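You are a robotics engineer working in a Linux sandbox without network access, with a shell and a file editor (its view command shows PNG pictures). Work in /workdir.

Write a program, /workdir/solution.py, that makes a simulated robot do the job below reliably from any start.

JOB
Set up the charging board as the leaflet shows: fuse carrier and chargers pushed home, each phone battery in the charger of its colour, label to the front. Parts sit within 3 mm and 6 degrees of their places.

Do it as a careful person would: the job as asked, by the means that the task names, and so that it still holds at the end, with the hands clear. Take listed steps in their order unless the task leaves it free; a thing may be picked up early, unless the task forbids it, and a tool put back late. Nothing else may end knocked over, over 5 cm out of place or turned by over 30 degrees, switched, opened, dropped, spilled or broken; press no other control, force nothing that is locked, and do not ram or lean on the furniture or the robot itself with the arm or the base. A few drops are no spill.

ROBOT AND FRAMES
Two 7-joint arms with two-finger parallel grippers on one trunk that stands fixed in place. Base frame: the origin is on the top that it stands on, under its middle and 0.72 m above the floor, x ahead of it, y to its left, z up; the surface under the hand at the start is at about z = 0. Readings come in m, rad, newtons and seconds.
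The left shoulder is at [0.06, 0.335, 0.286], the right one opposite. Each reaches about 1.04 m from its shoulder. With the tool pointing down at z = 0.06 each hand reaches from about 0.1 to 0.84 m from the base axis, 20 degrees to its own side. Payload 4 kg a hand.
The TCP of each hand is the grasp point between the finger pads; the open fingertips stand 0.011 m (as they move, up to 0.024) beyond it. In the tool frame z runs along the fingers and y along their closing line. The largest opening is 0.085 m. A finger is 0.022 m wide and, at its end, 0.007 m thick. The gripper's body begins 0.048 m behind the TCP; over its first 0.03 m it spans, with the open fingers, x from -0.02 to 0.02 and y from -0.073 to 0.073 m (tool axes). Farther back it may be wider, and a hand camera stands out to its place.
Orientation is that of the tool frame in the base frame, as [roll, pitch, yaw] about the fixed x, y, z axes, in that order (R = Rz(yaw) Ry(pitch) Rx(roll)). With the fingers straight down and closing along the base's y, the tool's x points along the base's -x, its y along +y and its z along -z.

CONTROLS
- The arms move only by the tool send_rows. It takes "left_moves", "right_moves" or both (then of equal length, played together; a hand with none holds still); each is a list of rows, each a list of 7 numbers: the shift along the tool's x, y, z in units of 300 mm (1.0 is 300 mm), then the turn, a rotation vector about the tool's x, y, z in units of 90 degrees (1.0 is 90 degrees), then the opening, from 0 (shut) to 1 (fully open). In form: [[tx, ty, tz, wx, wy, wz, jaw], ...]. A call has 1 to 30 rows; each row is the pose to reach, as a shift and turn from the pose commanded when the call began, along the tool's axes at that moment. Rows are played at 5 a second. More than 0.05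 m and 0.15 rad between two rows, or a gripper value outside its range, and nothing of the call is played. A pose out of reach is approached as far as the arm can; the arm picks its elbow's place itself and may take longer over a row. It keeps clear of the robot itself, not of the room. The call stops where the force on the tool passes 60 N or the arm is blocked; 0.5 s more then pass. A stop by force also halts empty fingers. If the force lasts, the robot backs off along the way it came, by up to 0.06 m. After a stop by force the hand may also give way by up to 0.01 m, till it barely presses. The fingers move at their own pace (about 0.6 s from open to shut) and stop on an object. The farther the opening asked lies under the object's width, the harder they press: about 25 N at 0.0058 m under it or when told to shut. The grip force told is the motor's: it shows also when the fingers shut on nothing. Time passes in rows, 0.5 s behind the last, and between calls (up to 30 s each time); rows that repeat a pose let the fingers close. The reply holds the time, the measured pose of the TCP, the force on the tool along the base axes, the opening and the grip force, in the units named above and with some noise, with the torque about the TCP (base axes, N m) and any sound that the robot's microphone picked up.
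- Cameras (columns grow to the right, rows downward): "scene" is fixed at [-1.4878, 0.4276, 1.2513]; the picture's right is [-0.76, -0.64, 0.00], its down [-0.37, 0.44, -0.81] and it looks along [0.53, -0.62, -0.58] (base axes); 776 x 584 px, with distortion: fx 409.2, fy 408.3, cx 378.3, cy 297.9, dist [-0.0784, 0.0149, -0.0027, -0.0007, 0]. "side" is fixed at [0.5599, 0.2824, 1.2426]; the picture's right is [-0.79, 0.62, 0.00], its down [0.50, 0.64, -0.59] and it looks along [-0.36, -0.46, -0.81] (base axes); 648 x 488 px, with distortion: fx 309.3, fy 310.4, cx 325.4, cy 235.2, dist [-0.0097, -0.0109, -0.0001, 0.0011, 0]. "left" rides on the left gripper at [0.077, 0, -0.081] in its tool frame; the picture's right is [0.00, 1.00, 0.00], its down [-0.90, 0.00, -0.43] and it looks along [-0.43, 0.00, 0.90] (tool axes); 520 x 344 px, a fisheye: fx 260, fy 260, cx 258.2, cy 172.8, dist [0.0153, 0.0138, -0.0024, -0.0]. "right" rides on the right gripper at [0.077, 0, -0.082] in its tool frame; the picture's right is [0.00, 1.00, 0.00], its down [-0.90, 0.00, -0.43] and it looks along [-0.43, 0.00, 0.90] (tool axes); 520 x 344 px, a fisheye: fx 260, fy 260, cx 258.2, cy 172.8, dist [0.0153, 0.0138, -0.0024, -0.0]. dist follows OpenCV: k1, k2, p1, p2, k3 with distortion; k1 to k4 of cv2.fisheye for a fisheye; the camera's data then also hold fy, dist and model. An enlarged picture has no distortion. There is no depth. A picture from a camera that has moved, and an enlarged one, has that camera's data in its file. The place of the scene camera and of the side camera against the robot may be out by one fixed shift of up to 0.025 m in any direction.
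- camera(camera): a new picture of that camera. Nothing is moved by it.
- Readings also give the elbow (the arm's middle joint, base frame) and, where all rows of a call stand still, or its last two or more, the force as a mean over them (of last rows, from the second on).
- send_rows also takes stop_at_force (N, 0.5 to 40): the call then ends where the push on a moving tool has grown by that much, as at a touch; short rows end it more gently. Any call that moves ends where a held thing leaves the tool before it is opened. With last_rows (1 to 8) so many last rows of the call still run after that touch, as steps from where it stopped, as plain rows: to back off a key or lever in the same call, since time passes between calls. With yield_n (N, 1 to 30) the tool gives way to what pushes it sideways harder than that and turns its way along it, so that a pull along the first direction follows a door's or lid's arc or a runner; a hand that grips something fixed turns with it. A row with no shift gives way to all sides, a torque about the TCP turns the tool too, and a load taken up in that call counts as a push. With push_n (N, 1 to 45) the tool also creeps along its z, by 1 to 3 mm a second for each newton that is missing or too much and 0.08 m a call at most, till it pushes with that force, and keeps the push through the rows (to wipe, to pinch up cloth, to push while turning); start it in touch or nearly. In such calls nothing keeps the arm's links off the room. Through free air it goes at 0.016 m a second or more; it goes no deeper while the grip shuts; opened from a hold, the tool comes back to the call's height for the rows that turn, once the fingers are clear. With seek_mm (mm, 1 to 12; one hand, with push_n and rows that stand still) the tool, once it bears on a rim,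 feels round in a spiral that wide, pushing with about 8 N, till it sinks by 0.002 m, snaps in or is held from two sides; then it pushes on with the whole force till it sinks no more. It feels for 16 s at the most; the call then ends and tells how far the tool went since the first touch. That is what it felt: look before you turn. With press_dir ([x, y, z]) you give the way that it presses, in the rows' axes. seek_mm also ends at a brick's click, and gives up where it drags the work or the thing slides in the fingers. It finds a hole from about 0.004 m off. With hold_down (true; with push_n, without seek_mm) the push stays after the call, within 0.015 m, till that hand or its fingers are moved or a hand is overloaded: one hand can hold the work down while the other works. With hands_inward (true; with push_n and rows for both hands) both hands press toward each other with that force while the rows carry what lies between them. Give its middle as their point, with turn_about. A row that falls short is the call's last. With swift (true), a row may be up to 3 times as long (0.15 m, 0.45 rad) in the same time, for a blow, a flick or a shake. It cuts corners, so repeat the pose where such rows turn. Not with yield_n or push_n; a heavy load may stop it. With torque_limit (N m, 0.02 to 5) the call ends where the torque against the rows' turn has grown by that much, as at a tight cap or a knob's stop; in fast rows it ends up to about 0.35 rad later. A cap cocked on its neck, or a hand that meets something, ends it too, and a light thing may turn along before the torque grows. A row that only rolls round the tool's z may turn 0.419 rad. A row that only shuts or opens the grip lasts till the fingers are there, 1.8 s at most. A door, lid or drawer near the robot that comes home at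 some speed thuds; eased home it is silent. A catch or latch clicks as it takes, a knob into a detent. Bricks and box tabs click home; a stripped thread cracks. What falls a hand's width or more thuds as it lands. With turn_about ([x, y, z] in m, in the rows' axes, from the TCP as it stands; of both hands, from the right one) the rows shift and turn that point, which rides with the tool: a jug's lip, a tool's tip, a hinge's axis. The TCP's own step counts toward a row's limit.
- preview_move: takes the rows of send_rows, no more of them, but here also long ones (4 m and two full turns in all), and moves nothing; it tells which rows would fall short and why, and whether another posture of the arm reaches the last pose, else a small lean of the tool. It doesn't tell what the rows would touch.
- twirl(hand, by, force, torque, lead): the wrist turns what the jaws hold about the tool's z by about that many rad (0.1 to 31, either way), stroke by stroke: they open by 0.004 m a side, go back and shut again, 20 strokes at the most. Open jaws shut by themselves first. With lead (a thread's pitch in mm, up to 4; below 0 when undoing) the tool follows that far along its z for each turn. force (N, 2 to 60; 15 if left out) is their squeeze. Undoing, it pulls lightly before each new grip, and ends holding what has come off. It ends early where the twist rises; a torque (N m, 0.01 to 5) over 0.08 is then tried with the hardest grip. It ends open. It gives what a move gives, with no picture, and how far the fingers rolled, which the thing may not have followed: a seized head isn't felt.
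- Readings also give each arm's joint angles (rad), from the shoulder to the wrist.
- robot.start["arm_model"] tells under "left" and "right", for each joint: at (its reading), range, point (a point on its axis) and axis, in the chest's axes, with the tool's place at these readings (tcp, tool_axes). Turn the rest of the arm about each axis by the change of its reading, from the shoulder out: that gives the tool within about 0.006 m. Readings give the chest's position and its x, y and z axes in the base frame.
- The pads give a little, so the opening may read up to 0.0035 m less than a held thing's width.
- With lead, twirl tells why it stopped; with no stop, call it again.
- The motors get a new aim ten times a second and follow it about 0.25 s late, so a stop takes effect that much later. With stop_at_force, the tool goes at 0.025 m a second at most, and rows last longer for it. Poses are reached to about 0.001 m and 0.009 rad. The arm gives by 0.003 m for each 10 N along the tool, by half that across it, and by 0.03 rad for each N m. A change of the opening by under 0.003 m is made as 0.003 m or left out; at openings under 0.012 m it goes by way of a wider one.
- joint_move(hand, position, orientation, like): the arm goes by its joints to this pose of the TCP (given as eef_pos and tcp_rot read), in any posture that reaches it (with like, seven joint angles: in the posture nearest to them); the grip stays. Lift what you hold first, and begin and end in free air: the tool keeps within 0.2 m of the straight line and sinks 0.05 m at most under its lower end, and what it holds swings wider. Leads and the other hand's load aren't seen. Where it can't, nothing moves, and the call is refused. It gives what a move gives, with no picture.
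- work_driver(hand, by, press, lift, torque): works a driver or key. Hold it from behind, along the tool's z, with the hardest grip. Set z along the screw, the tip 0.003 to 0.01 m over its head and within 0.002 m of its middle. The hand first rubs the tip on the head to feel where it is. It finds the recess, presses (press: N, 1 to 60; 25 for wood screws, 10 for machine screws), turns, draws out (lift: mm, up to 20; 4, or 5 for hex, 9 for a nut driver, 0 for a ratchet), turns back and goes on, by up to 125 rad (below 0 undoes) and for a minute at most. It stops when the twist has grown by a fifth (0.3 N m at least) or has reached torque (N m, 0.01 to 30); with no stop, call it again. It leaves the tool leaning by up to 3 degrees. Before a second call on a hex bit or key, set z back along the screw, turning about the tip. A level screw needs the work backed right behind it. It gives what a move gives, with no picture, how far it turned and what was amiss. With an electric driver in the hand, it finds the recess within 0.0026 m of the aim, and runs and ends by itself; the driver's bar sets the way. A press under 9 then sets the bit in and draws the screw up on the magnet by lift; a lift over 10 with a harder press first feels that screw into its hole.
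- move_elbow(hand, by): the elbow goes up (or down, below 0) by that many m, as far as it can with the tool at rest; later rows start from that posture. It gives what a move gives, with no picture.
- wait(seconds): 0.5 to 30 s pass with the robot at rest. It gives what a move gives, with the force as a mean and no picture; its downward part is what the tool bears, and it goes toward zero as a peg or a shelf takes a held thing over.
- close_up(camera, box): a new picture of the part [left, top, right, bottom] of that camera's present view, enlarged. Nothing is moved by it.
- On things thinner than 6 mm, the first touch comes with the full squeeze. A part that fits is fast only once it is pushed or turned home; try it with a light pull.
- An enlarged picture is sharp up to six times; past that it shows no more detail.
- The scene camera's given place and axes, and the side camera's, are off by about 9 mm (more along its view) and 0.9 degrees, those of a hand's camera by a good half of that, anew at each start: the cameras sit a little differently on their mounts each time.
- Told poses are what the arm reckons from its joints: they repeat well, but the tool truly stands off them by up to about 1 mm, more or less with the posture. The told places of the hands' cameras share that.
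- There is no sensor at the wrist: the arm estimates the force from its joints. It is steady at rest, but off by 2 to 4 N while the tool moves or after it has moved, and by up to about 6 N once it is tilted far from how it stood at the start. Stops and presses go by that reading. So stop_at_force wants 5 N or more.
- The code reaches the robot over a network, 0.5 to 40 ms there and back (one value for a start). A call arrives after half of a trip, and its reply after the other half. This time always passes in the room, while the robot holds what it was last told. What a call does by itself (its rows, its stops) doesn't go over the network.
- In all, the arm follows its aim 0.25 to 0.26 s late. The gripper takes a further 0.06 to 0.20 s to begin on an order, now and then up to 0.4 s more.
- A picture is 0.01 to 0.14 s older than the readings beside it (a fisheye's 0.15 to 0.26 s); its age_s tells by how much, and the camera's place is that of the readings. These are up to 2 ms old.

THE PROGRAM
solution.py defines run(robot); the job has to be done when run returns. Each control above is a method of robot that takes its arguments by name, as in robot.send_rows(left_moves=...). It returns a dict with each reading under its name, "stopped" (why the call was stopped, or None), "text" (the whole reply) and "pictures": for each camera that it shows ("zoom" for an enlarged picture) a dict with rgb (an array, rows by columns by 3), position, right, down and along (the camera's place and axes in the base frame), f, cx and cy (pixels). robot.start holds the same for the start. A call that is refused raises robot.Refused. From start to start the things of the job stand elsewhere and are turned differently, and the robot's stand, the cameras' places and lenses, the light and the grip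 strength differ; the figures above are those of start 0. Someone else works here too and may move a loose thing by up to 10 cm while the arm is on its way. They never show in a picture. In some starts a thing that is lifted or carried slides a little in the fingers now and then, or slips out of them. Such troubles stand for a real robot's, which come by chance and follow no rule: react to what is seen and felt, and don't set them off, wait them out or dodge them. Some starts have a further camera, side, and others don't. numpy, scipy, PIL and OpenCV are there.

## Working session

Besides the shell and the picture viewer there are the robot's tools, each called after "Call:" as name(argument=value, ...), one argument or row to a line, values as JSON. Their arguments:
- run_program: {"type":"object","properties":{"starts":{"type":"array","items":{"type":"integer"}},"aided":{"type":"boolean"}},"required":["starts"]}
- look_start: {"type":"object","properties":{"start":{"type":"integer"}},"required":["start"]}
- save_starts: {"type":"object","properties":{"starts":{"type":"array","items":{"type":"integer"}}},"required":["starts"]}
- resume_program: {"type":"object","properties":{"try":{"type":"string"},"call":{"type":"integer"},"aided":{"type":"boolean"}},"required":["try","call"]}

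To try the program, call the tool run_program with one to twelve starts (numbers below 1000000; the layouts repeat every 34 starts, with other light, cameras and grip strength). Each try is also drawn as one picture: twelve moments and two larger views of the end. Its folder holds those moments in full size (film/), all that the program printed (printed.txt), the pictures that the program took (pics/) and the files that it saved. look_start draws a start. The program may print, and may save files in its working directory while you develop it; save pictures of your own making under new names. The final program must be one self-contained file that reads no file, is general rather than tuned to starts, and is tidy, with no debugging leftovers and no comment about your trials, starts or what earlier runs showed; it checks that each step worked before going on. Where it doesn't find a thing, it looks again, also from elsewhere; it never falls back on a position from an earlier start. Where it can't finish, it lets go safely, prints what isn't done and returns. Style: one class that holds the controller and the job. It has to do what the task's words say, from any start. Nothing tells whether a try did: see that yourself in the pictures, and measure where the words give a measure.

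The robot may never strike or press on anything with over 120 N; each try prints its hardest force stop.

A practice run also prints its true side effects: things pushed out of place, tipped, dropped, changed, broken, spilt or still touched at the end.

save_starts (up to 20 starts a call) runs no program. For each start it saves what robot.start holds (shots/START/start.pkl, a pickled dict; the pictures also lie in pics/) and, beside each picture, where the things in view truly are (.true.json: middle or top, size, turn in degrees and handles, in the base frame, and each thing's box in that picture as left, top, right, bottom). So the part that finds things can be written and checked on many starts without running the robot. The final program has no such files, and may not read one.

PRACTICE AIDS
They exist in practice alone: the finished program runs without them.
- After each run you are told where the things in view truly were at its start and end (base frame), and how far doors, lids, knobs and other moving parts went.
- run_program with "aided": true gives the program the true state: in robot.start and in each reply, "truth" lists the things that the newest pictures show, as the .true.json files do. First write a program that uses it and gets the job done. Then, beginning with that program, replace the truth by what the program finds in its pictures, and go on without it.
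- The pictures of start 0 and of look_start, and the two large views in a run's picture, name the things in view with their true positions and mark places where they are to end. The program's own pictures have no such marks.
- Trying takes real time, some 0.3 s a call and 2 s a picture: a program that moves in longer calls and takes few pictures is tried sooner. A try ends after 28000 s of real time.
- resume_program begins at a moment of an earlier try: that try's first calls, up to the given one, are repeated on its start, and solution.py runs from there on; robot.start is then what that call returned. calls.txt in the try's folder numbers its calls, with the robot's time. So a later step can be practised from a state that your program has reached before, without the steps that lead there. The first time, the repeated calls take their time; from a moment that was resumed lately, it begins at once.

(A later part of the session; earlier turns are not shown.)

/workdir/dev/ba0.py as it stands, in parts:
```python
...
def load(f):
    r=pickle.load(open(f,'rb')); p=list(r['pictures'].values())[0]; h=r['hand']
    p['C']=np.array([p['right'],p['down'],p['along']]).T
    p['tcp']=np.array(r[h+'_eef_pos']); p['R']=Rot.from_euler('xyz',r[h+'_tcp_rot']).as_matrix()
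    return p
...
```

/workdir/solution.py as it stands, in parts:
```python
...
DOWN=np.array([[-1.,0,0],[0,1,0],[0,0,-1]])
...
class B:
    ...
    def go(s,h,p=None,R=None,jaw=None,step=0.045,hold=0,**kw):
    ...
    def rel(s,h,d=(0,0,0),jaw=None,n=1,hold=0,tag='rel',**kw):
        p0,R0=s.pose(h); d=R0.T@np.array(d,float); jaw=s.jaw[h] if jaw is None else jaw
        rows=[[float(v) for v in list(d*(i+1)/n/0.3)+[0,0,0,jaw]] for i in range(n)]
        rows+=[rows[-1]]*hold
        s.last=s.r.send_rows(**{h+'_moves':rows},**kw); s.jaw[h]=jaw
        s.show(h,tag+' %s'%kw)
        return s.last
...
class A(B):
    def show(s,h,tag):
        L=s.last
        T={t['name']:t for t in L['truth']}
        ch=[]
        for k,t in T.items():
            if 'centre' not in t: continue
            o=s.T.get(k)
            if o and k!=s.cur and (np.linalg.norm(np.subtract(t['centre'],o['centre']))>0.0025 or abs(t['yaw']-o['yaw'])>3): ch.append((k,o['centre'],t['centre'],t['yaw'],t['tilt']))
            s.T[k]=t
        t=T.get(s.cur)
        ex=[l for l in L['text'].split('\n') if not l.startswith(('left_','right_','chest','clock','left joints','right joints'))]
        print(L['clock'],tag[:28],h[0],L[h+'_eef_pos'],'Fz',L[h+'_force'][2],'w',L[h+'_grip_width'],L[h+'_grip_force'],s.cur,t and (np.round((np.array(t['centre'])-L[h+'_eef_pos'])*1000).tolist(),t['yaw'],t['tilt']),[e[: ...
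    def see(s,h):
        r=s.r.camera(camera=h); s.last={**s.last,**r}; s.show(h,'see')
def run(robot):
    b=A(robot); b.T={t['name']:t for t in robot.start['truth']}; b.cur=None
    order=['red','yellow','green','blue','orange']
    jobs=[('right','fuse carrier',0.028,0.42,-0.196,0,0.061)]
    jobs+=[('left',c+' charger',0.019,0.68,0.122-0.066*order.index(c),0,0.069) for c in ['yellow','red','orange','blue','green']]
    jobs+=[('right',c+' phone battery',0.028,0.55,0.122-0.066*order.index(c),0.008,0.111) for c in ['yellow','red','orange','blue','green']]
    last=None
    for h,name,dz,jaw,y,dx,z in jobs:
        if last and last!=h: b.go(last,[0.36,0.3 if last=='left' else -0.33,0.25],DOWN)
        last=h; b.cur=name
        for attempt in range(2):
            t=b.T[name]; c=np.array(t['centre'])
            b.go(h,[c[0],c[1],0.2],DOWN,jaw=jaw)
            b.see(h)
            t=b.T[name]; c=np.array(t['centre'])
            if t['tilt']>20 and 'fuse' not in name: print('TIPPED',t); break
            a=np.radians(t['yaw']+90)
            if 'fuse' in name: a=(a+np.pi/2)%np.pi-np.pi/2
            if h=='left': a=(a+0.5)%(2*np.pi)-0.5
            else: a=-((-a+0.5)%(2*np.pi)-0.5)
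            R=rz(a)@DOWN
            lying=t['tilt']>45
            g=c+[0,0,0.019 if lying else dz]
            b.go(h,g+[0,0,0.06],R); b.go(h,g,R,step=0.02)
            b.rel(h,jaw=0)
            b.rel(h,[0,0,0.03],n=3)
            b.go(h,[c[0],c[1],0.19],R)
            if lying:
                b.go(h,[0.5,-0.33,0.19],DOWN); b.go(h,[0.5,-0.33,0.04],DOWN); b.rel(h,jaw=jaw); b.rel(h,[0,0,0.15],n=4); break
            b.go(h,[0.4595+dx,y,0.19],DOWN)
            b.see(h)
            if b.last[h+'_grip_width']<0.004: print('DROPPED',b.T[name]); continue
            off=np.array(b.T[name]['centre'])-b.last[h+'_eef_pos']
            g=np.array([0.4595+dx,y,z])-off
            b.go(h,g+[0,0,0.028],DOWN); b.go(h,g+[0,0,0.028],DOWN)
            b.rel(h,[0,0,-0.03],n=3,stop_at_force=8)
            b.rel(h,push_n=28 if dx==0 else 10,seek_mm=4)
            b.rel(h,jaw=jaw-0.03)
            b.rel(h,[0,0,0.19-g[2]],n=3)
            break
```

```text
truly, at the start (base frame, m): red phone battery middle [0.322, -0.351, 0.039], turned -90.0 degrees; yellow phone battery middle [0.322, -0.195, 0.039], turned -90.0 degrees; green phone battery middle [0.322, -0.403, 0.039], turned -90.0 degrees; blue phone battery middle [0.322, -0.247, 0.039], turned -90.0 degrees; orange phone battery middle [0.322, -0.299, 0.039], turned -90.0 degrees; fuse carrier middle [0.44, -0.36, 0.03], turned -90.0 degrees; red charger middle [0.322, 0.195, 0.044], turned -90.0 degrees; yellow charger middle [0.322, 0.055, 0.044], turned -90.0 degrees; green charger middle [0.322, 0.335, 0.044], turned -90.0 degrees; blue charger middle [0.322, 0.125, 0.044], turned -90.0 degrees; orange charger middle [0.322, 0.265, 0.044], turned -90.0 degrees; charging strip middle [0.458, -0.03, 0.037], turned -90.0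 degrees; charging leaflet middle [0.675, -0.03, 0.133], turned -90.0 degrees; grey work mat middle [0.38, -0.03, 0.019], turned -90.0 degrees; glue tube middle [0.63, 0.25, 0.042], turned -90.0 degrees; flux bottle middle [0.735, 0.227, 0.047], turned -90.0 degrees
truly, at the end (base frame, m): red phone battery middle [0.322, -0.351, 0.039], turned -90.0 degrees; yellow phone battery middle [0.322, -0.195, 0.039], turned -90.0 degrees; green phone battery middle [0.322, -0.403, 0.039], turned -90.0 degrees; blue phone battery middle [0.322, -0.247, 0.039], turned -90.0 degrees; orange phone battery middle [0.322, -0.299, 0.039], turned -90.0 degrees; fuse carrier middle [0.459, -0.196, 0.066], turned -90.0 degrees; red charger middle [0.322, 0.195, 0.044], turned -90.0 degrees; yellow charger middle [0.322, 0.055, 0.044], turned -90.0 degrees; green charger middle [0.322, 0.335, 0.044], turned -90.0 degrees; blue charger middle [0.322, 0.125, 0.044], turned -90.0 degrees; orange charger middle [0.322, 0.265, 0.044], turned -90.0 degrees; grey work mat middle [0.38, -0.03, 0.019], turned -90.0 degrees; charging strip middle [0.458, -0.03, 0.037], turned -90.0 degrees; charging leaflet middle [0.675, -0.03, 0.133], turned -90.0 degrees; glue tube middle [0.63, 0.25, 0.042], turned -90.0 degrees; blue cloth middle [0.273, 0.469, 0.021], its own corners [[0.346, 0.557, 0.001], [0.238, 0.537, 0.001], [0.216, 0.378, 0.001], [0.391, 0.474, 0.015]], 22% lying open
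.726, 0.021], [0.615, -0.72, 0.041], -179.0, 0)]
8.6 go [ 0.4595 -0.196   0.19  ] r [0.4593, -0.1975, 0.1888] Fz -0.9 w 0.022 27.0 fuse carrier ([-0.0, 1.0, -28.0], -90.0, 0)  
8.6 see r [0.4593, -0.1975, 0.1888] Fz -0.9 w 0.022 27.0 fuse carrier ([-0.0, 1.0, -28.0], -90.0, 0) ['taken'] 
9.5 go [ 0.4598 -0.1965  0.1168] r [0.4602, -0.1967, 0.117] Fz 0.5 w 0.022 26.8 fuse carrier ([-0.0, 1.0, -28.0], -90.0, 0)  
10.9 go [ 0.4598 -0.1965  0.1168] r [0.4596, -0.1956, 0.1165] Fz 0.4 w 0.022 26.4 fuse carrier ([-1.0, 1.0, -28.0], -90.0, 0)  
12.8 rel {'stop_at_force': 8} r [0.46, -0.1963, 0.0946] Fz 1.0 w 0.022 26.9 fuse carrier ([0.0, 0.0, -28.0], -90.0, 0) ['stopped in row 3 (right hand): the force on the tool changed'] 
29.7 rel {'push_n': 28, 'seek_mm' r [0.46, -0.1952, 0.0927] Fz 9.1 w 0.022 26.2 fuse carrier ([0.0, -1.0, -28.0], -90.0, 1) ['the right tool went since the first touch: [-0.0001, 0.0009,'] 
31.4 rel {} r [0.4599, -0.1953, 0.0932] Fz -0.7 w 0.0329 0.0 fuse carrier ([-1.0, -1.0, -27.0], -90.0, 0)  
32.5 rel {} r [0.4596, -0.1903, 0.1915] Fz -0.6 w 0.0329 0.2 fuse carrier ([-1.0, -6.0, -126.0], -90.0, 0)  
34.0 go [ 0.36 -0.33  0.25] r [0.3595, -0.3299, 0.2495] Fz -1.2 w 0.0329 0.1 fuse carrier ([100.0, 134.0, -184.0], -90.0, 0)  
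36.3 go [0.322 0.055 0.2  ] l [0.3229, 0.0549, 0.2001] Fz 0.1 w 0.0584 0.0 yellow charger ([-1.0, 0.0, -156.0], -90.0, 0)  
36.3 see l [0.3229, 0.0549, 0.2001] Fz 0.1 w 0.0584 0.0 yellow charger ([-1.0, 0.0, -156.0], -90.0, 0) ['taken'] 
37.2 go [0.322 0.055 0.123] l [0.3216, 0.0549, 0.1233] Fz 0.6 w 0.0584 0.0 yellow charger ([0.0, 0.0, -79.0], -90.0, 0)  
38.5 go [0.322 0.055 0.063] l [0.3222, 0.0549, 0.0627] Fz -0.9 w 0.0584 0.0 yellow charger ([-0.0, 0.0, -19.0], -90.0, 0)  
Traceback (most recent call last):
  File "solution.py", line 112, in run
    b.rel(h,jaw=0)
    ~~~~~^^^^^^^^^
  File "solution.py", line 67, in rel
    s.show(h,tag+' %s'%kw)
    ~~~~~~^^^^^^^^^^^^^^^^
  File "solution.py", line 81, in show
    if o and k!=s.cur and (np.linalg.norm(np.subtract(t['centre'],o['centre']))>0.0025 or abs(t['yaw']-o['yaw'])>3): ch.append((k,o['centre'],t['centre'],t['yaw'],t['tilt']))
                                                                                              ~^^^^^^^
KeyError: 'yaw'

start 26: the program crashed; ended at 59 s after 32 calls; force stops 0; side effects: none; picture: runs/010_start26/film.png
truly, at the start (base frame, m): red phone battery middle [0.322, -0.351, 0.039], turned -90.0 degrees; yellow phone battery middle [0.322, -0.195, 0.039], turned -90.0 degrees; green phone battery middle [0.322, -0.403, 0.039], turned -90.0 degrees; blue phone battery middle [0.322, -0.247, 0.039], turned -90.0 degrees; orange phone battery middle [0.322, -0.299, 0.039], turned -90.0 degrees; fuse carrier middle [0.44, -0.36, 0.03], turned -90.0 degrees; red charger middle [0.322, 0.195, 0.044], turned -90.0 degrees; yellow charger middle [0.322, 0.055, 0.044], turned -90.0 degrees; green charger middle [0.322, 0.335, 0.044], turned -90.0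 degrees; blue charger middle [0.322, 0.125, 0.044], turned -90.0 degrees; orange charger middle [0.322, 0.265, 0.044], turned -90.0 degrees; charging strip middle [0.458, -0.03, 0.037], turned -90.0 degrees; grey work mat middle [0.38, -0.03, 0.019], turned -90.0 degrees; charging leaflet middle [0.675, -0.03, 0.133], turned -90.0 degrees; glue tube middle [0.63, 0.25, 0.042], turned -90.0 degrees
truly, at the end (base frame, m): red phone battery middle [0.322, -0.351, 0.039], turned -90.0 degrees; yellow phone battery middle [0.322, -0.195, 0.039], turned -90.0 degrees; green phone battery middle [0.322, -0.403, 0.039], turned -90.0 degrees; blue phone battery middle [0.322, -0.247, 0.039], turned -90.0 degrees; orange phone battery middle [0.322, -0.299, 0.039], turned -90.0 degrees; fuse carrier middle [0.458, -0.196, 0.061], turned -90.0 degrees; red charger middle [0.322, 0.195, 0.044], turned -90.0 degrees; yellow charger middle [0.317, 0.032, 0.043], turned -90.0 degrees; green charger middle [0.322, 0.335, 0.044], turned -90.0 degrees; blue charger middle [0.322, 0.125, 0.044], turned -90.0 degrees; orange charger middle [0.322, 0.265, 0.044], turned -90.0 degrees; grey work mat middle [0.38, -0.03, 0.019], turned -90.0 degrees; charging strip middle [0.457, -0.03, 0.037], turned -90.0 degrees; blue cloth middle [0.273, 0.469, 0.021], its own corners [[0.346, 0.557, 0.001], [0.238, 0.537, 0.001], [0.216, 0.378, 0.001], [0.391, 0.474, 0.015]], 22% lying open; glue tube middle [0.63, 0.25, 0.042], turned -90.0 degrees; paste jar middle [0.63, 0.34, 0.036], turned -90.0 degrees
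z -0.9 w 0.0585 0.0 yellow charger ([0.0, -0.0, -156.0], -90.0, 0) ['taken'] 
27.5 go [0.322 0.055 0.123] l [0.3224, 0.0545, 0.1229] Fz 0.5 w 0.0585 0.0 yellow charger ([-5.0, -19.0, -79.0], -94.0, 2)  
28.7 go [0.322 0.055 0.063] l [0.3237, 0.0508, 0.0683] Fz 7.6 w 0.0644 4.4 yellow charger ([-7.0, -20.0, -25.0], -90.0, 6)  
34.2 rel {} l [0.3228, 0.0517, 0.0671] Fz 7.4 w 0.0339 12.0 yellow charger ([-6.0, -20.0, -24.0], -90.0, 6)  
35.3 rel {} l [0.3218, 0.0553, 0.0935] Fz -1.0 w 0.0339 11.8 yellow charger ([-5.0, -23.0, -50.0], -90.0, 6)  
36.5 go [0.322 0.055 0.19 ] l [0.3218, 0.0542, 0.1909] Fz -0.7 w 0.0339 12.1 yellow charger ([-5.0, -22.0, -148.0], -90.0, 6)  
37.8 go [0.4595 0.056  0.19  ] l [0.4596, 0.0561, 0.1885] Fz -0.1 w 0.0339 11.9 yellow charger ([-143.0, -24.0, -146.0], -90.0, 6)  
37.8 see l [0.4596, 0.0561, 0.1885] Fz -0.1 w 0.0339 11.9 yellow charger ([-143.0, -24.0, -146.0], -90.0, 6) ['taken'] 
39.2 go [0.6021 0.0801 0.2425] l [0.6018, 0.0807, 0.2421] Fz -0.6 w 0.0339 11.8 yellow charger ([-285.0, -49.0, -199.0], -90.0, 6)  
39.9 go [0.6021 0.0801 0.2425] l [0.6026, 0.0797, 0.2428] Fz -0.3 w 0.0339 12.0 yellow charger ([-286.0, -48.0, -200.0], -90.0, 6)  
41.6 rel {'stop_at_force': 8} l [0.6026, 0.0793, 0.2124] Fz -1.0 w 0.0339 11.9 yellow charger ([-286.0, -47.0, -169.0], -90.0, 6)  
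54.1 rel {'push_n': 28, 'seek_mm' l [0.6025, 0.0791, 0.1334] Fz -1.1 w 0.0339 11.6 yellow charger ([-286.0, -47.0, -90.0], -90.0, 6)  
55.1 rel {} l [0.6025, 0.0792, 0.1334] Fz -1.2 w 0.0566 0.1 yellow charger ([-286.0, -47.0, -90.0], -90.0, 6)  
56.2 rel {} l [0.6022, 0.08, 0.1082] Fz -0.2 w 0.0554 0.0 yellow charger ([-285.0, -48.0, -65.0], -90.0, 6)  
Traceback (most recent call last):
  File "solution.py", line 100, in run
    b.go(h,[c[0],c[1],0.2],DOWN,jaw=jaw)
    ~~~~^^^^^^^^^^^^^^^^^^^^^^^^^^^^^^^^
  File "solution.py", line 42, in go
    s.show(h,'go %s'%np.round(p,4))
    ~~~~~~^^^^^^^^^^^^^^^^^^^^^^^^^
  File "solution.py", line 81, in show
    if o and k!=s.cur and (np.linalg.norm(np.subtract(t['centre'],o['centre']))>0.0025 or abs(t['yaw']-o['yaw'])>3): ch.append((k,o['centre'],t['centre'],t['yaw'],t['tilt']))
                                                                                              ~^^^^^^^
KeyError: 'yaw'
```

```bash
cd /workdir; python3 - <<'E'
s=open('solution.py').read()
s=s.replace("if 'centre' not in t: continue","if 'yaw' not in t: continue")
s=s.replace("def run(robot):\n","import builtins\nLOG=open('log.txt','w',buffering=1)\ndef print(*a): builtins.print(*a,file=LOG)\ndef run(robot):\n")
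s=s.replace("""            if h=='left': a=(a+0.5)%(2*np.pi)-0.5
            else: a=-((-a+0.5)%(2*np.pi)-0.5)
""","""            if 'fuse' in name and a>0.4: a-=np.pi
""")
s=s.replace("""            b.go(h,g+[0,0,0.06],R); b.go(h,g,R,step=0.02)
""","""            b.go(h,g+[0,0,0.045],R)
            if np.linalg.norm(np.array(b.T[name]['centre'])-c)>0.003: print('MOVED',c,b.T[name]); continue
            b.go(h,g,R,step=0.02)
            if np.linalg.norm(np.array(b.T[name]['centre'])-c)>0.003: print('MOVED LATE',c,b.T[name]); b.rel(h,[0,0,0.1],n=3); continue
""")
s=s.replace("range(2)","range(4)")
s=s.replace("            b.see(h)\n            if b.last[h+'_grip_width']<0.004:","            if np.linalg.norm(np.array(b.T[name]['centre'])-b.last[h+'_eef_pos'])>0.06:")
s=s.replace("""            b.rel(h,push_n=28 if dx==0 else 10,seek_mm=4)
""","""            if b.T[name]['centre'][2]>z+0.012: b.rel(h,push_n=12,seek_mm=4)
            b.rel(h,push_n=28 if dx==0 else 10,hold=8)
""")
s=s.replace("b.go(h,g+[0,0,0.028],DOWN); b.go(h,g+[0,0,0.028],DOWN)","b.go(h,g+[0,0,0.028],DOWN)\n            if np.linalg.norm(np.array(b.T[name]['centre'])-b.last[h+'_eef_pos'])>0.06: print('DROPPED LATE',b.T[name]); b.rel(h,[0,0,0.08],n=3); continue\n            g=np.array([0.4595+dx,y,z])-np.array(b.T[name]['centre'])+b.last[h+'_eef_pos']; b.go(h,g+[0,0,0.028],DOWN)")
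open('solution.py','w').write(s)
E
cp solution.py dev/aided0.py
python3 -c "
import pickle,os
for s in sorted(map(int,os.listdir('shots'))):
    d=pickle.load(open(f'shots/{s}/start.pkl','rb'))
    print(s,[(c,p['rgb'].shape[:2],round(p['f'])) for c,p in d['pictures'].items()],'head' in d['text'], d['left_eef_pos'],d['right_eef_pos']) if s%3==1 else 0
"
```

```text
1 [('scene', (584, 776), 439), ('right', (344, 520), 260), ('left', (344, 520), 260), ('side', (488, 648), 358)] False [0.4385, 0.1376, 0.2816] [0.4694, -0.2741, 0.2754]
4 [('scene', (584, 776), 427), ('right', (344, 520), 260), ('left', (344, 520), 260), ('side', (488, 648), 302)] False [0.4414, 0.1278, 0.2723] [0.4555, -0.2964, 0.3249]
7 [('scene', (584, 776), 369), ('right', (344, 520), 260), ('left', (344, 520), 260), ('side', (488, 648), 357)] False [0.4401, 0.1337, 0.32] [0.3964, -0.233, 0.3605]
10 [('scene', (584, 776), 513), ('right', (344, 520), 260), ('left', (344, 520), 260), ('side', (488, 648), 357)] False [0.4331, 0.1552, 0.3053] [0.4142, -0.1992, 0.3331]
13 [('scene', (584, 776), 510), ('right', (344, 520), 260), ('left', (344, 520), 260), ('side', (488, 648), 358)] False [0.4288, 0.1661, 0.2983] [0.4138, -0.2027, 0.2882]
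16 [('scene', (584, 776), 495), ('right', (344, 520), 260), ('left', (344, 520), 260), ('side', (488, 648), 350)] False [0.431, 0.1606, 0.3351] [0.489, -0.2374, 0.294]
19 [('scene', (584, 776), 428), ('right', (344, 520), 260), ('left', (344, 520), 260), ('side', (488, 648), 369)] False [0.4372, 0.1429, 0.2906] [0.4697, -0.2735, 0.2982]
22 [('scene', (584, 776), 359), ('right', (344, 520), 260), ('left', (344, 520), 260), ('side', (488, 648), 340)] True [0.4305, 0.1604, 0.2697] [0.4597, -0.2898, 0.2957]
25 [('scene', (584, 776), 435), ('right', (344, 520), 260), ('left', (344, 520), 260), ('side', (488, 648), 380)] False [0.4516, 0.0855, 0.3367] [0.4558, -0.2959, 0.3448]
28 [('scene', (584, 776), 378), ('right', (344, 520), 260), ('left', (344, 520), 260), ('side', (488, 648), 346)] False [0.3688, 0.0743, 0.3667] [0.4198, -0.19, 0.3178]
31 [('scene', (584, 776), 413), ('right', (344, 520), 260), ('left', (344, 520), 260), ('side', (488, 648), 394)] False [0.4376, 0.1418, 0.3145] [0.3779, -0.2615, 0.3403]
34 [('scene', (584, 776), 439), ('right', (344, 520), 260), ('left', (344, 520), 260), ('side', (488, 648), 305)] False [0.4304, 0.1618, 0.2822] [0.4522, -0.3013, 0.3183]
40 [('scene', (584, 776), 546), ('right', (344, 520), 260), ('left', (344, 520), 260), ('side', (488, 648), 354)] False [0.4348, 0.1479, 0.3565] [0.3912, -0.2419, 0.3687]
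```

Call:
run_program(
  starts=[9,25,26,27,28,29,30,31,32,33],
  aided=true,
)

```text
start 9: the program ran to its end; ended at 204 s after 156 calls; force stops 0; side effects: none; picture: runs/011_start9/film.png
truly, at the start (base frame, m): red phone battery middle [0.322, -0.351, 0.039], turned -90.0 degrees; yellow phone battery middle [0.322, -0.195, 0.039], turned -90.0 degrees; green phone battery middle [0.322, -0.403, 0.039], turned -90.0 degrees; blue phone battery middle [0.322, -0.247, 0.039], turned -90.0 degrees; orange phone battery middle [0.322, -0.299, 0.039], turned -90.0 degrees; fuse carrier middle [0.44, -0.36, 0.03], turned -90.0 degrees; red charger middle [0.322, 0.195, 0.044], turned -90.0 degrees; yellow charger middle [0.322, 0.055, 0.044], turned -90.0 degrees; green charger middle [0.322, 0.335, 0.044], turned -90.0 degrees; blue charger middle [0.322, 0.125, 0.044], turned -90.0 degrees; orange charger middle [0.322, 0.265, 0.044], turned -90.0 degrees; charging strip middle [0.458, -0.03, 0.037], turned -90.0 degrees; glue tube middle [0.63, 0.25, 0.042], turned -90.0 degrees; grey work mat middle [0.38, -0.03, 0.019], turned -90.0 degrees; charging leaflet middle [0.667, -0.034, 0.133], turned -89.0 degrees; paste jar middle [0.63, 0.34, 0.036], turned -90.0 degrees
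truly, at the end (base frame, m): red phone battery middle [0.468, 0.121, 0.111], turned -90.0 degrees; yellow phone battery middle [0.468, 0.056, 0.111], turned -90.0 degrees; green phone battery middle [0.468, -0.01, 0.111], turned -90.0 degrees; blue phone battery middle [0.468, -0.076, 0.111], turned -90.0 degrees; orange phone battery middle [0.468, -0.142, 0.111], turned -90.0 degrees; fuse carrier middle [0.46, -0.197, 0.061], turned -90.0 degrees; red charger middle [0.46, 0.121, 0.069], turned -90.0 degrees; yellow charger middle [0.46, 0.055, 0.069], turned -90.0 degrees; green charger middle [0.46, -0.011, 0.069], turned -90.0 degrees; blue charger middle [0.46, -0.077, 0.069], turned -90.0 degrees; orange charger middle [0.46, -0.143, 0.069], turned -90.0 degrees; charging strip middle [0.458, -0.031, 0.037], turned -90.0 degrees; grey work mat middle [0.38, -0.03, 0.019], turned -90.0 degrees; charging leaflet middle [0.667, -0.034, 0.133], turned -89.0 degrees; blue cloth middle [0.273, 0.469, 0.021], its own corners [[0.346, 0.557, 0.001], [0.238, 0.537, 0.001], [0.216, 0.378, 0.001], [0.391, 0.474, 0.015]], 22% lying open; glue tube middle [0.63, 0.25, 0.042], turned -90.0 degrees

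start 25: the program ran to its end; ended at 201 s after 154 calls; force stops 0; side effects: none; picture: runs/011_start25/film.png
truly, at the start (base frame, m): red phone battery middle [0.322, -0.351, 0.039], turned -90.0 degrees; yellow phone battery middle [0.322, -0.195, 0.039], turned -90.0 degrees; green phone battery middle [0.322, -0.403, 0.039], turned -90.0 degrees; blue phone battery middle [0.322, -0.247, 0.039], turned -90.0 degrees; orange phone battery middle [0.322, -0.299, 0.039], turned -90.0 degrees; fuse carrier middle [0.44, -0.36, 0.03], turned -90.0 degrees; red charger middle [0.322, 0.195, 0.044], turned -90.0 degrees; yellow charger middle [0.322, 0.055, 0.044], turned -90.0 degrees; green charger middle [0.322, 0.335, 0.044], turned -90.0 degrees; blue charger middle [0.322, 0.125, 0.044], turned -90.0 degrees; orange charger middle [0.322, 0.265, 0.044], turned -90.0 degrees; charging strip middle [0.458, -0.03, 0.037], turned -90.0 degrees; charging leaflet middle [0.675, -0.03, 0.133], turned -90.0 degrees; grey work mat middle [0.38, -0.03, 0.019], turned -90.0 degrees; glue tube middle [0.63, 0.25, 0.042], turned -90.0 degrees; flux bottle middle [0.735, 0.227, 0.047], turned -90.0 degrees
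truly, at the end (base frame, m): red phone battery middle [0.468, 0.122, 0.111], turned -90.0 degrees; yellow phone battery middle [0.468, 0.055, 0.111], turned -90.0 degrees; green phone battery middle [0.323, -0.398, 0.038], turned -90.0 degrees; blue phone battery middle [0.468, -0.076, 0.111], turned -90.0 degrees; orange phone battery middle [0.468, -0.142, 0.111], turned -90.0 degrees; fuse carrier middle [0.461, -0.196, 0.061], turned -90.0 degrees; red charger middle [0.46, 0.122, 0.069], turned -90.0 degrees; yellow charger middle [0.46, 0.056, 0.069], turned -90.0 degrees; green charger middle [0.46, -0.01, 0.069], turned -90.0 degrees; blue charger middle [0.46, -0.076, 0.069], turned -90.0 degrees; orange charger middle [0.461, -0.142, 0.069], turned -90.0 degrees; blue cloth middle [0.273, 0.469, 0.021], its own corners [[0.346, 0.557, 0.001], [0.238, 0.537, 0.001], [0.216, 0.378, 0.001], [0.391, 0.474, 0.015]], 22% lying open; glue tube middle [0.63, 0.25, 0.042], turned -90.0 degrees; paste jar middle [0.63, 0.34, 0.036], turned -90.0 degrees; yellow t-shirt middle [0.212, -0.722, 0.044], its own corners (two of the hem, then the upper outer ends) [[0.204, -0.628, 0.004], [0.231, -0.732, 0.002], [0.083, -0.641, 0.012], [0.272, -0.653, 0.001]], the middle of its top edge [0.18, -0.833, 0.004], 12% lying open; supplies mat middle [0.68, 0.295, 0.006], turned -90.0 degrees

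start 26: the program ran to its end; ended at 228 s after 171 calls; force stops 0; side effects: none; picture: runs/011_start26/film.png
truly, at the start (base frame, m): red phone battery middle [0.322, -0.351, 0.039], turned -90.0 degrees; yellow phone battery middle [0.322, -0.195, 0.039], turned -90.0 degrees; green phone battery middle [0.322, -0.403, 0.039], turned -90.0 degrees; blue phone battery middle [0.322, -0.247, 0.039], turned -90.0 degrees; orange phone battery middle [0.322, -0.299, 0.039], turned -90.0 degrees; fuse carrier middle [0.44, -0.36, 0.03], turned -90.0 degrees; red charger middle [0.322, 0.195, 0.044], turned -90.0 degrees; yellow charger middle [0.322, 0.055, 0.044], turned -90.0 degrees; green charger middle [0.322, 0.335, 0.044], turned -90.0 degrees; blue charger middle [0.322, 0.125, 0.044], turned -90.0 degrees; orange charger middle [0.322, 0.265, 0.044], turned -90.0 degrees; charging strip middle [0.458, -0.03, 0.037], turned -90.0 degrees; grey work mat middle [0.38, -0.03, 0.019], turned -90.0 degrees; charging leaflet middle [0.675, -0.03, 0.133], turned -90.0 degrees; glue tube middle [0.63, 0.25, 0.042], turned -90.0 degrees
truly, at the end (base frame, m): red phone battery middle [0.468, 0.122, 0.111], turned -90.0 degrees; yellow phone battery middle [0.468, 0.056, 0.111], turned -90.0 degrees; green phone battery middle [0.468, -0.01, 0.111], turned -90.0 degrees; blue phone battery middle [0.468, -0.076, 0.111], turned -90.0 degrees; orange phone battery middle [0.468, -0.142, 0.111], turned -90.0 degrees; fuse carrier middle [0.46, -0.197, 0.061], turned -90.0 degrees; red charger middle [0.46, 0.121, 0.069], turned -90.0 degrees; yellow charger middle [0.46, 0.055, 0.069], turned -90.0 degrees; green charger middle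 [0.46, -0.011, 0.069], turned -90.0 degrees; blue charger middle [0.46, -0.077, 0.069], turned -90.0 degrees; orange charger middle [0.46, -0.143, 0.069], turned -90.0 degrees; charging strip middle [0.458, -0.031, 0.037], turned -90.0 degrees; grey work mat middle [0.38, -0.03, 0.019], turned -90.0 degrees; charging leaflet middle [0.675, -0.03, 0.133], turned -90.0 degrees; blue cloth middle [0.273, 0.469, 0.021], its own corners [[0.346, 0.557, 0.001], [0.238, 0.537, 0.001], [0.216, 0.378, 0.001], [0.391, 0.474, 0.015]], 22% lying open; glue tube middle [0.63, 0.25, 0.042], turned -90.0 degrees

start 27: the program ran to its end; ended at 221 s after 166 calls; force stops 0; side effects: none; picture: runs/011_start27/film.png
truly, at the start (base frame, m): red phone battery middle [0.322, -0.351, 0.039], turned -90.0 degrees; yellow phone battery middle [0.322, -0.195, 0.039], turned -90.0 degrees; green phone battery middle [0.322, -0.403, 0.039], turned -90.0 degrees; blue phone battery middle [0.322, -0.247, 0.039], turned -90.0 degrees; orange phone battery middle [0.322, -0.299, 0.039], turned -90.0 degrees; fuse carrier middle [0.44, -0.36, 0.03], turned -90.0 degrees; red charger middle [0.322, 0.195, 0.044], turned -90.0 degrees; yellow charger middle [0.322, 0.055, 0.044], turned -90.0 degrees; green charger middle [0.322, 0.335, 0.044], turned -90.0 degrees; blue charger middle [0.322, 0.125, 0.044], turned -90.0 degrees; orange charger middle [0.322, 0.265, 0.044], turned -90.0 degrees; charging strip middle [0.458, -0.03, 0.037], turned -90.0 degrees; grey work mat middle [0.38, -0.03, 0.019], turned -90.0 degrees; charging leaflet middle [0.675, -0.03, 0.133], turned -90.0 degrees; glue tube middle [0.63, 0.25, 0.042], turned -90.0 degrees
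truly, at the end (base frame, m): red phone battery middle [0.468, 0.121, 0.111], turned -90.0 degrees; yellow phone battery middle [0.468, 0.056, 0.111], turned -90.0 degrees; green phone battery middle [0.468, -0.01, 0.111], turned -90.0 degrees; blue phone battery middle [0.468, -0.076, 0.111], turned -90.0 degrees; orange phone battery middle [0.468, -0.142, 0.111], turned -90.0 degrees; fuse carrier middle [0.46, -0.197, 0.061], turned -90.0 degrees; red charger middle [0.46, 0.121, 0.069], turned -90.0 degrees; yellow charger middle [0.46, 0.055, 0.069], turned -90.0 degrees; green charger middle [0.46, -0.011, 0.069], turned -90.0 degrees; blue charger middle [0.46, -0.077, 0.069], turned -90.0 degrees; orange charger middle [0.46, -0.143, 0.069], turned -90.0 degrees; charging strip middle [0.458, -0.031, 0.037], turned -90.0 degrees; grey work mat middle [0.38, -0.03, 0.019], turned -90.0 degrees; charging leaflet middle [0.675, -0.03, 0.133], turned -90.0 degrees; blue cloth middle [0.273, 0.469, 0.021], its own corners [[0.346, 0.557, 0.001], [0.238, 0.537, 0.001], [0.216, 0.378, 0.001], [0.391, 0.474, 0.015]], 22% lying open; glue tube middle [0.63, 0.25, 0.042], turned -90.0 degrees

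start 28: the program ran to its end; ended at 226 s after 169 calls; force stops 0; side effects: none; picture: runs/011_start28/film.png
truly, at the start (base frame, m): red phone battery middle [0.322, -0.351, 0.039], turned -90.0 degrees; yellow phone battery middle [0.322, -0.195, 0.039], turned -90.0 degrees; green phone battery middle [0.322, -0.403, 0.039], turned -90.0 degrees; blue phone battery middle [0.322, -0.247, 0.039], turned -90.0 degrees; orange phone battery middle [0.322, -0.299, 0.039], turned -90.0 degrees; fuse carrier middle [0.44, -0.36, 0.03], turned -90.0 degrees; red charger middle [0.322, 0.195, 0.044], turned -90.0 degrees; yellow charger middle [0.322, 0.055, 0.044], turned -90.0 degrees; green charger middle [0.322, 0.335, 0.044], turned -90.0 degrees; blue charger middle [0.322, 0.125, 0.044], turned -90.0 degrees; orange charger middle [0.322, 0.265, 0.044], turned -90.0 degrees; charging strip middle [0.458, -0.03, 0.037], turned -90.0 degrees; grey work mat middle [0.38, -0.03, 0.019], turned -90.0 degrees; charging leaflet middle [0.675, -0.03, 0.133], turned -90.0 degrees
truly, at the end (base frame, m): red phone battery middle [0.468, 0.122, 0.111], turned -90.0 degrees; yellow phone battery middle [0.468, 0.056, 0.111], turned -90.0 degrees; green phone battery middle [0.468, -0.01, 0.111], turned -90.0 degrees; blue phone battery middle [0.468, -0.076, 0.111], turned -90.0 degrees; orange phone battery middle [0.468, -0.142, 0.111], turned -90.0 degrees; fuse carrier middle [0.461, -0.197, 0.061], turned -90.0 degrees; red charger middle [0.46, 0.121, 0.069], turned -90.0 degrees; yellow charger middle [0.461, 0.055, 0.069], turned -90.0 degrees; green charger middle [0.461, -0.011, 0.069], turned -90.0 degrees; blue charger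 middle [0.461, -0.077, 0.069], turned -90.0 degrees; orange charger middle [0.461, -0.143, 0.069], turned -90.0 degrees; charging strip middle [0.459, -0.031, 0.037], turned -90.0 degrees; grey work mat middle [0.38, -0.03, 0.019], turned -90.0 degrees; charging leaflet middle [0.675, -0.03, 0.133], turned -90.0 degrees; blue cloth middle [0.273, 0.469, 0.021], its own corners [[0.346, 0.557, 0.001], [0.238, 0.537, 0.001], [0.216, 0.378, 0.001], [0.391, 0.474, 0.015]], 22% lying open; glue tube middle [0.63, 0.25, 0.042], turned -90.0 degrees

start 29: the program ran to its end; ended at 219 s after 163 calls; force stops 0; side effects: none; picture: runs/011_start29/film.png
truly, at the start (base frame, m): red phone battery middle [0.322, -0.351, 0.039], turned -90.0 degrees; yellow phone battery middle [0.322, -0.195, 0.039], turned -90.0 degrees; green phone battery middle [0.322, -0.403, 0.039], turned -90.0 degrees; blue phone battery middle [0.322, -0.247, 0.039], turned -90.0 degrees; orange phone battery middle [0.322, -0.299, 0.039], turned -90.0 degrees; fuse carrier middle [0.44, -0.36, 0.03], turned -90.0 degrees; red charger middle [0.322, 0.195, 0.044], turned -90.0 degrees; yellow charger middle [0.322, 0.055, 0.044], turned -90.0 degrees; green charger middle [0.322, 0.335, 0.044], turned -90.0 degrees; blue charger middle [0.322, 0.125, 0.044], turned -90.0 degrees; orange charger middle [0.322, 0.265, 0.044], turned -90.0 degrees; charging strip middle [0.458, -0.03, 0.037], turned -90.0 degrees; grey work mat middle [0.38, -0.03, 0.019], turned -90.0 degrees; charging leaflet middle [0.675, -0.03, 0.133], turned -90.0 degrees; glue tube middle [0.63, 0.25, 0.042], turned -90.0 degrees
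truly, at the end (base frame, m): red phone battery middle [0.468, 0.122, 0.111], turned -90.0 degrees; yellow phone battery middle [0.468, 0.056, 0.111], turned -90.0 degrees; green phone battery middle [0.468, -0.01, 0.111], turned -90.0 degrees; blue phone battery middle [0.468, -0.076, 0.111], turned -90.0 degrees; orange phone battery middle [0.468, -0.143, 0.111], turned -90.0 degrees; fuse carrier middle [0.461, -0.197, 0.061], turned -90.0 degrees; red charger middle [0.46, 0.121, 0.069], turned -90.0 degrees; yellow charger middle [0.46, 0.055, 0.069], turned -90.0 degrees; green charger middle [0.461, -0.011, 0.069], turned -90.0 degrees; blue charger middle [0.461, -0.077, 0.069], turned -90.0 degrees; orange charger middle [0.461, -0.143, 0.069], turned -90.0 degrees; charging strip middle [0.459, -0.031, 0.037], turned -90.0 degrees; grey work mat middle [0.38, -0.03, 0.019], turned -90.0 degrees; charging leaflet middle [0.675, -0.03, 0.133], turned -90.0 degrees; blue cloth middle [0.273, 0.469, 0.021], its own corners [[0.346, 0.557, 0.001], [0.238, 0.537, 0.001], [0.216, 0.378, 0.001], [0.391, 0.474, 0.015]], 22% lying open; glue tube middle [0.63, 0.25, 0.042], turned -90.0 degrees

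start 30: the program ran to its end; ended at 235 s after 152 calls; force stops 0; side effects: none; picture: runs/011_start30/film.png
truly, at the start (base frame, m): red phone battery middle [0.322, -0.351, 0.039], turned -90.0 degrees; yellow phone battery middle [0.322, -0.195, 0.039], turned -90.0 degrees; green phone battery middle [0.322, -0.403, 0.039], turned -90.0 degrees; blue phone battery middle [0.322, -0.247, 0.039], turned -90.0 degrees; orange phone battery middle [0.322, -0.299, 0.039], turned -90.0 degrees; fuse carrier middle [0.44, -0.36, 0.03], turned -90.0 degrees; red charger middle [0.322, 0.195, 0.044], turned -90.0 degrees; yellow charger middle [0.322, 0.055, 0.044], turned -90.0 degrees; green charger middle [0.322, 0.335, 0.044], turned -90.0 degrees; blue charger middle [0.322, 0.125, 0.044], turned -90.0 degrees; orange charger middle [0.322, 0.265, 0.044], turned -90.0 degrees; charging strip middle [0.458, -0.03, 0.037], turned -90.0 degrees; grey work mat middle [0.38, -0.03, 0.019], turned -90.0 degrees; charging leaflet middle [0.675, -0.03, 0.133], turned -90.0 degrees; glue tube middle [0.63, 0.25, 0.042], turned -90.0 degrees; folded yellow t-shirt middle [0.615, -0.72, 0.041], turned -179.0 degrees
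truly, at the end (base frame, m): red phone battery middle [0.443, 0.053, 0.111], turned -89.0 degrees; yellow phone battery middle [0.461, 0.022, 0.116], turned 84.0 degrees; green phone battery middle [0.323, -0.398, 0.038], turned -90.0 degrees; blue phone battery middle [0.36, -0.145, 0.015], turned -10.0 degrees; orange phone battery middle [0.424, -0.274, 0.015], turned 92.0 degrees; fuse carrier middle [0.459, -0.206, 0.061], turned -89.0 degrees; red charger middle [0.452, 0.112, 0.069], turned -89.0 degrees; yellow charger middle [0.453, 0.046, 0.069], turned -89.0 degrees; green charger middle [0.455, -0.02, 0.069], turned -89.0 degrees; blue charger middle [0.456, -0.086, 0.069], turned -89.0 degrees; orange charger middle [0.458, -0.152, 0.069], turned -89.0 degrees; blue cloth middle [0.273, 0.469, 0.021], its own corners [[0.346, 0.557, 0.001], [0.238, 0.537, 0.001], [0.216, 0.378, 0.001], [0.391, 0.474, 0.015]], 22% lying open; glue tube middle [0.63, 0.25, 0.042], turned -90.0 degrees; paste jar middle [0.63, 0.34, 0.036], turned -90.0 degrees; yellow t-shirt middle [0.212, -0.722, 0.044], its own corners (two of the hem, then the upper outer ends) [[0.204, -0.628, 0.004], [0.231, -0.732, 0.002], [0.083, -0.641, 0.012], [0.272, -0.653, 0.001]], the middle of its top edge [0.18, -0.833, 0.004], 12% lying open; supplies mat middle [0.68, 0.295, 0.006], turned -90.0 degrees

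start 31: the program ran to its end; ended at 243 s after 173 calls; force stops 0; side effects: none; picture: runs/011_start31/film.png
truly, at the start (base frame, m): red phone battery middle [0.322, -0.351, 0.039], turned -90.0 degrees; yellow phone battery middle [0.322, -0.195, 0.039], turned -90.0 degrees; green phone battery middle [0.322, -0.403, 0.039], turned -90.0 degrees; blue phone battery middle [0.322, -0.247, 0.039], turned -90.0 degrees; orange phone battery middle [0.322, -0.299, 0.039], turned -90.0 degrees; fuse carrier middle [0.44, -0.36, 0.03], turned -90.0 degrees; red charger middle [0.322, 0.195, 0.044], turned -90.0 degrees; yellow charger middle [0.322, 0.055, 0.044], turned -90.0 degrees; green charger middle [0.322, 0.335, 0.044], turned -90.0 degrees; blue charger middle [0.322, 0.125, 0.044], turned -90.0 degrees; orange charger middle [0.322, 0.265, 0.044], turned -90.0 degrees; charging strip middle [0.458, -0.03, 0.037], turned -90.0 degrees; glue tube middle [0.63, 0.25, 0.042], turned -90.0 degrees; grey work mat middle [0.38, -0.03, 0.019], turned -90.0 degrees; charging leaflet middle [0.675, -0.03, 0.133], turned -90.0 degrees; paste jar middle [0.63, 0.34, 0.036], turned -90.0 degrees
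truly, at the end (base frame, m): red phone battery middle [0.382, -0.032, 0.026], turned -90.0 degrees; yellow phone battery middle [0.361, 0.011, 0.015], turned 119.0 degrees; green phone battery middle [0.453, -0.046, 0.079], turned 91.0 degrees; blue phone battery middle [0.469, -0.076, 0.111], turned -90.0 degrees; orange phone battery middle [0.468, -0.142, 0.111], turned -90.0 degrees; fuse carrier middle [0.46, -0.196, 0.061], turned -90.0 degrees; red charger middle [0.46, 0.122, 0.069], turned -90.0 degrees; yellow charger middle [0.46, 0.056, 0.069], turned -90.0 degrees; green charger middle [0.46, -0.01, 0.069], turned -90.0 degrees; blue charger middle [0.46, -0.076, 0.069], turned -90.0 degrees; orange charger middle [0.46, -0.142, 0.069], turned -90.0 degrees; charging strip middle [0.458, -0.03, 0.037], turned -90.0 degrees; grey work mat middle [0.38, -0.03, 0.019], turned -90.0 degrees; charging leaflet middle [0.675, -0.03, 0.133], turned -90.0 degrees; blue cloth middle [0.273, 0.469, 0.021], its own corners [[0.346, 0.557, 0.001], [0.238, 0.537, 0.001], [0.216, 0.378, 0.001], [0.391, 0.474, 0.015]], 22% lying open; glue tube middle [0.63, 0.25, 0.042], turned -90.0 degrees

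start 32: the program ran to its end; ended at 219 s after 161 calls; force stops 0; side effects: none; picture: runs/011_start32/film.png
truly, at the start (base frame, m): red phone battery middle [0.322, -0.351, 0.039], turned -90.0 degrees; yellow phone battery middle [0.322, -0.195, 0.039], turned -90.0 degrees; green phone battery middle [0.322, -0.403, 0.039], turned -90.0 degrees; blue phone battery middle [0.322, -0.247, 0.039], turned -90.0 degrees; orange phone battery middle [0.322, -0.299, 0.039], turned -90.0 degrees; fuse carrier middle [0.44, -0.36, 0.03], turned -90.0 degrees; red charger middle [0.322, 0.195, 0.044], turned -90.0 degrees; yellow charger middle [0.322, 0.055, 0.044], turned -90.0 degrees; green charger middle [0.322, 0.335, 0.044], turned -90.0 degrees; blue charger middle [0.322, 0.125, 0.044], turned -90.0 degrees; orange charger middle [0.322, 0.265, 0.044], turned -90.0 degrees; charging strip middle [0.458, -0.03, 0.037], turned -90.0 degrees; charging leaflet middle [0.675, -0.03, 0.133], turned -90.0 degrees; grey work mat middle [0.38, -0.03, 0.019], turned -90.0 degrees; glue tube middle [0.63, 0.25, 0.042], turned -90.0 degrees
truly, at the end (base frame, m): red phone battery middle [0.468, 0.122, 0.111], turned -90.0 degrees; yellow phone battery middle [0.468, 0.055, 0.111], turned -90.0 degrees; green phone battery middle [0.468, -0.01, 0.111], turned -90.0 degrees; blue phone battery middle [0.468, -0.076, 0.111], turned -90.0 degrees; orange phone battery middle [0.468, -0.142, 0.111], turned -90.0 degrees; fuse carrier middle [0.46, -0.197, 0.061], turned -90.0 degrees; red charger middle [0.46, 0.121, 0.069], turned -90.0 degrees; yellow charger middle [0.46, 0.055, 0.069], turned -90.0 degrees; green charger middle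 [0.46, -0.011, 0.069], turned -90.0 degrees; blue charger middle [0.46, -0.077, 0.069], turned -90.0 degrees; orange charger middle [0.46, -0.143, 0.069], turned -90.0 degrees; charging strip middle [0.458, -0.031, 0.037], turned -90.0 degrees; grey work mat middle [0.38, -0.03, 0.019], turned -90.0 degrees; charging leaflet middle [0.675, -0.03, 0.133], turned -90.0 degrees; blue cloth middle [0.273, 0.469, 0.021], its own corners [[0.346, 0.557, 0.001], [0.238, 0.537, 0.001], [0.216, 0.378, 0.001], [0.391, 0.474, 0.015]], 22% lying open; glue tube middle [0.63, 0.25, 0.042], turned -90.0 degrees

start 33: the program ran to its end; ended at 221 s after 166 calls; force stops 0; side effects: none; picture: runs/011_start33/film.png
truly, at the start (base frame, m): red phone battery middle [0.322, -0.351, 0.039], turned -90.0 degrees; yellow phone battery middle [0.322, -0.195, 0.039], turned -90.0 degrees; green phone battery middle [0.322, -0.403, 0.039], turned -90.0 degrees; blue phone battery middle [0.322, -0.247, 0.039], turned -90.0 degrees; orange phone battery middle [0.322, -0.299, 0.039], turned -90.0 degrees; fuse carrier middle [0.44, -0.36, 0.03], turned -90.0 degrees; red charger middle [0.322, 0.195, 0.044], turned -90.0 degrees; yellow charger middle [0.322, 0.055, 0.044], turned -90.0 degrees; green charger middle [0.322, 0.335, 0.044], turned -90.0 degrees; blue charger middle [0.322, 0.125, 0.044], turned -90.0 degrees; orange charger middle [0.322, 0.265, 0.044], turned -90.0 degrees; charging strip middle [0.458, -0.03, 0.037], turned -90.0 degrees; grey work mat middle [0.38, -0.03, 0.019], turned -90.0 degrees; charging leaflet middle [0.675, -0.03, 0.133], turned -90.0 degrees; glue tube middle [0.63, 0.25, 0.042], turned -90.0 degrees;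 paste jar middle [0.63, 0.34, 0.036], turned -90.0 degrees
truly, at the end (base frame, m): red phone battery middle [0.468, 0.122, 0.111], turned -90.0 degrees; yellow phone battery middle [0.468, 0.055, 0.111], turned -90.0 degrees; green phone battery middle [0.468, -0.01, 0.111], turned -90.0 degrees; blue phone battery middle [0.468, -0.076, 0.111], turned -90.0 degrees; orange phone battery middle [0.468, -0.142, 0.111], turned -90.0 degrees; fuse carrier middle [0.46, -0.197, 0.061], turned -90.0 degrees; red charger middle [0.46, 0.121, 0.069], turned -90.0 degrees; yellow charger middle [0.46, 0.055, 0.069], turned -90.0 degrees; green charger middle [0.46, -0.011, 0.069], turned -90.0 degrees; blue charger middle [0.46, -0.077, 0.069], turned -90.0 degrees; orange charger middle [0.46, -0.143, 0.069], turned -90.0 degrees; charging strip middle [0.458, -0.031, 0.037], turned -90.0 degrees; grey work mat middle [0.38, -0.03, 0.019], turned -90.0 degrees; charging leaflet middle [0.675, -0.03, 0.133], turned -90.0 degrees; blue cloth middle [0.273, 0.469, 0.021], its own corners [[0.346, 0.557, 0.001], [0.238, 0.537, 0.001], [0.216, 0.378, 0.001], [0.391, 0.474, 0.015]], 22% lying open; glue tube middle [0.63, 0.25, 0.042], turned -90.0 degrees
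```

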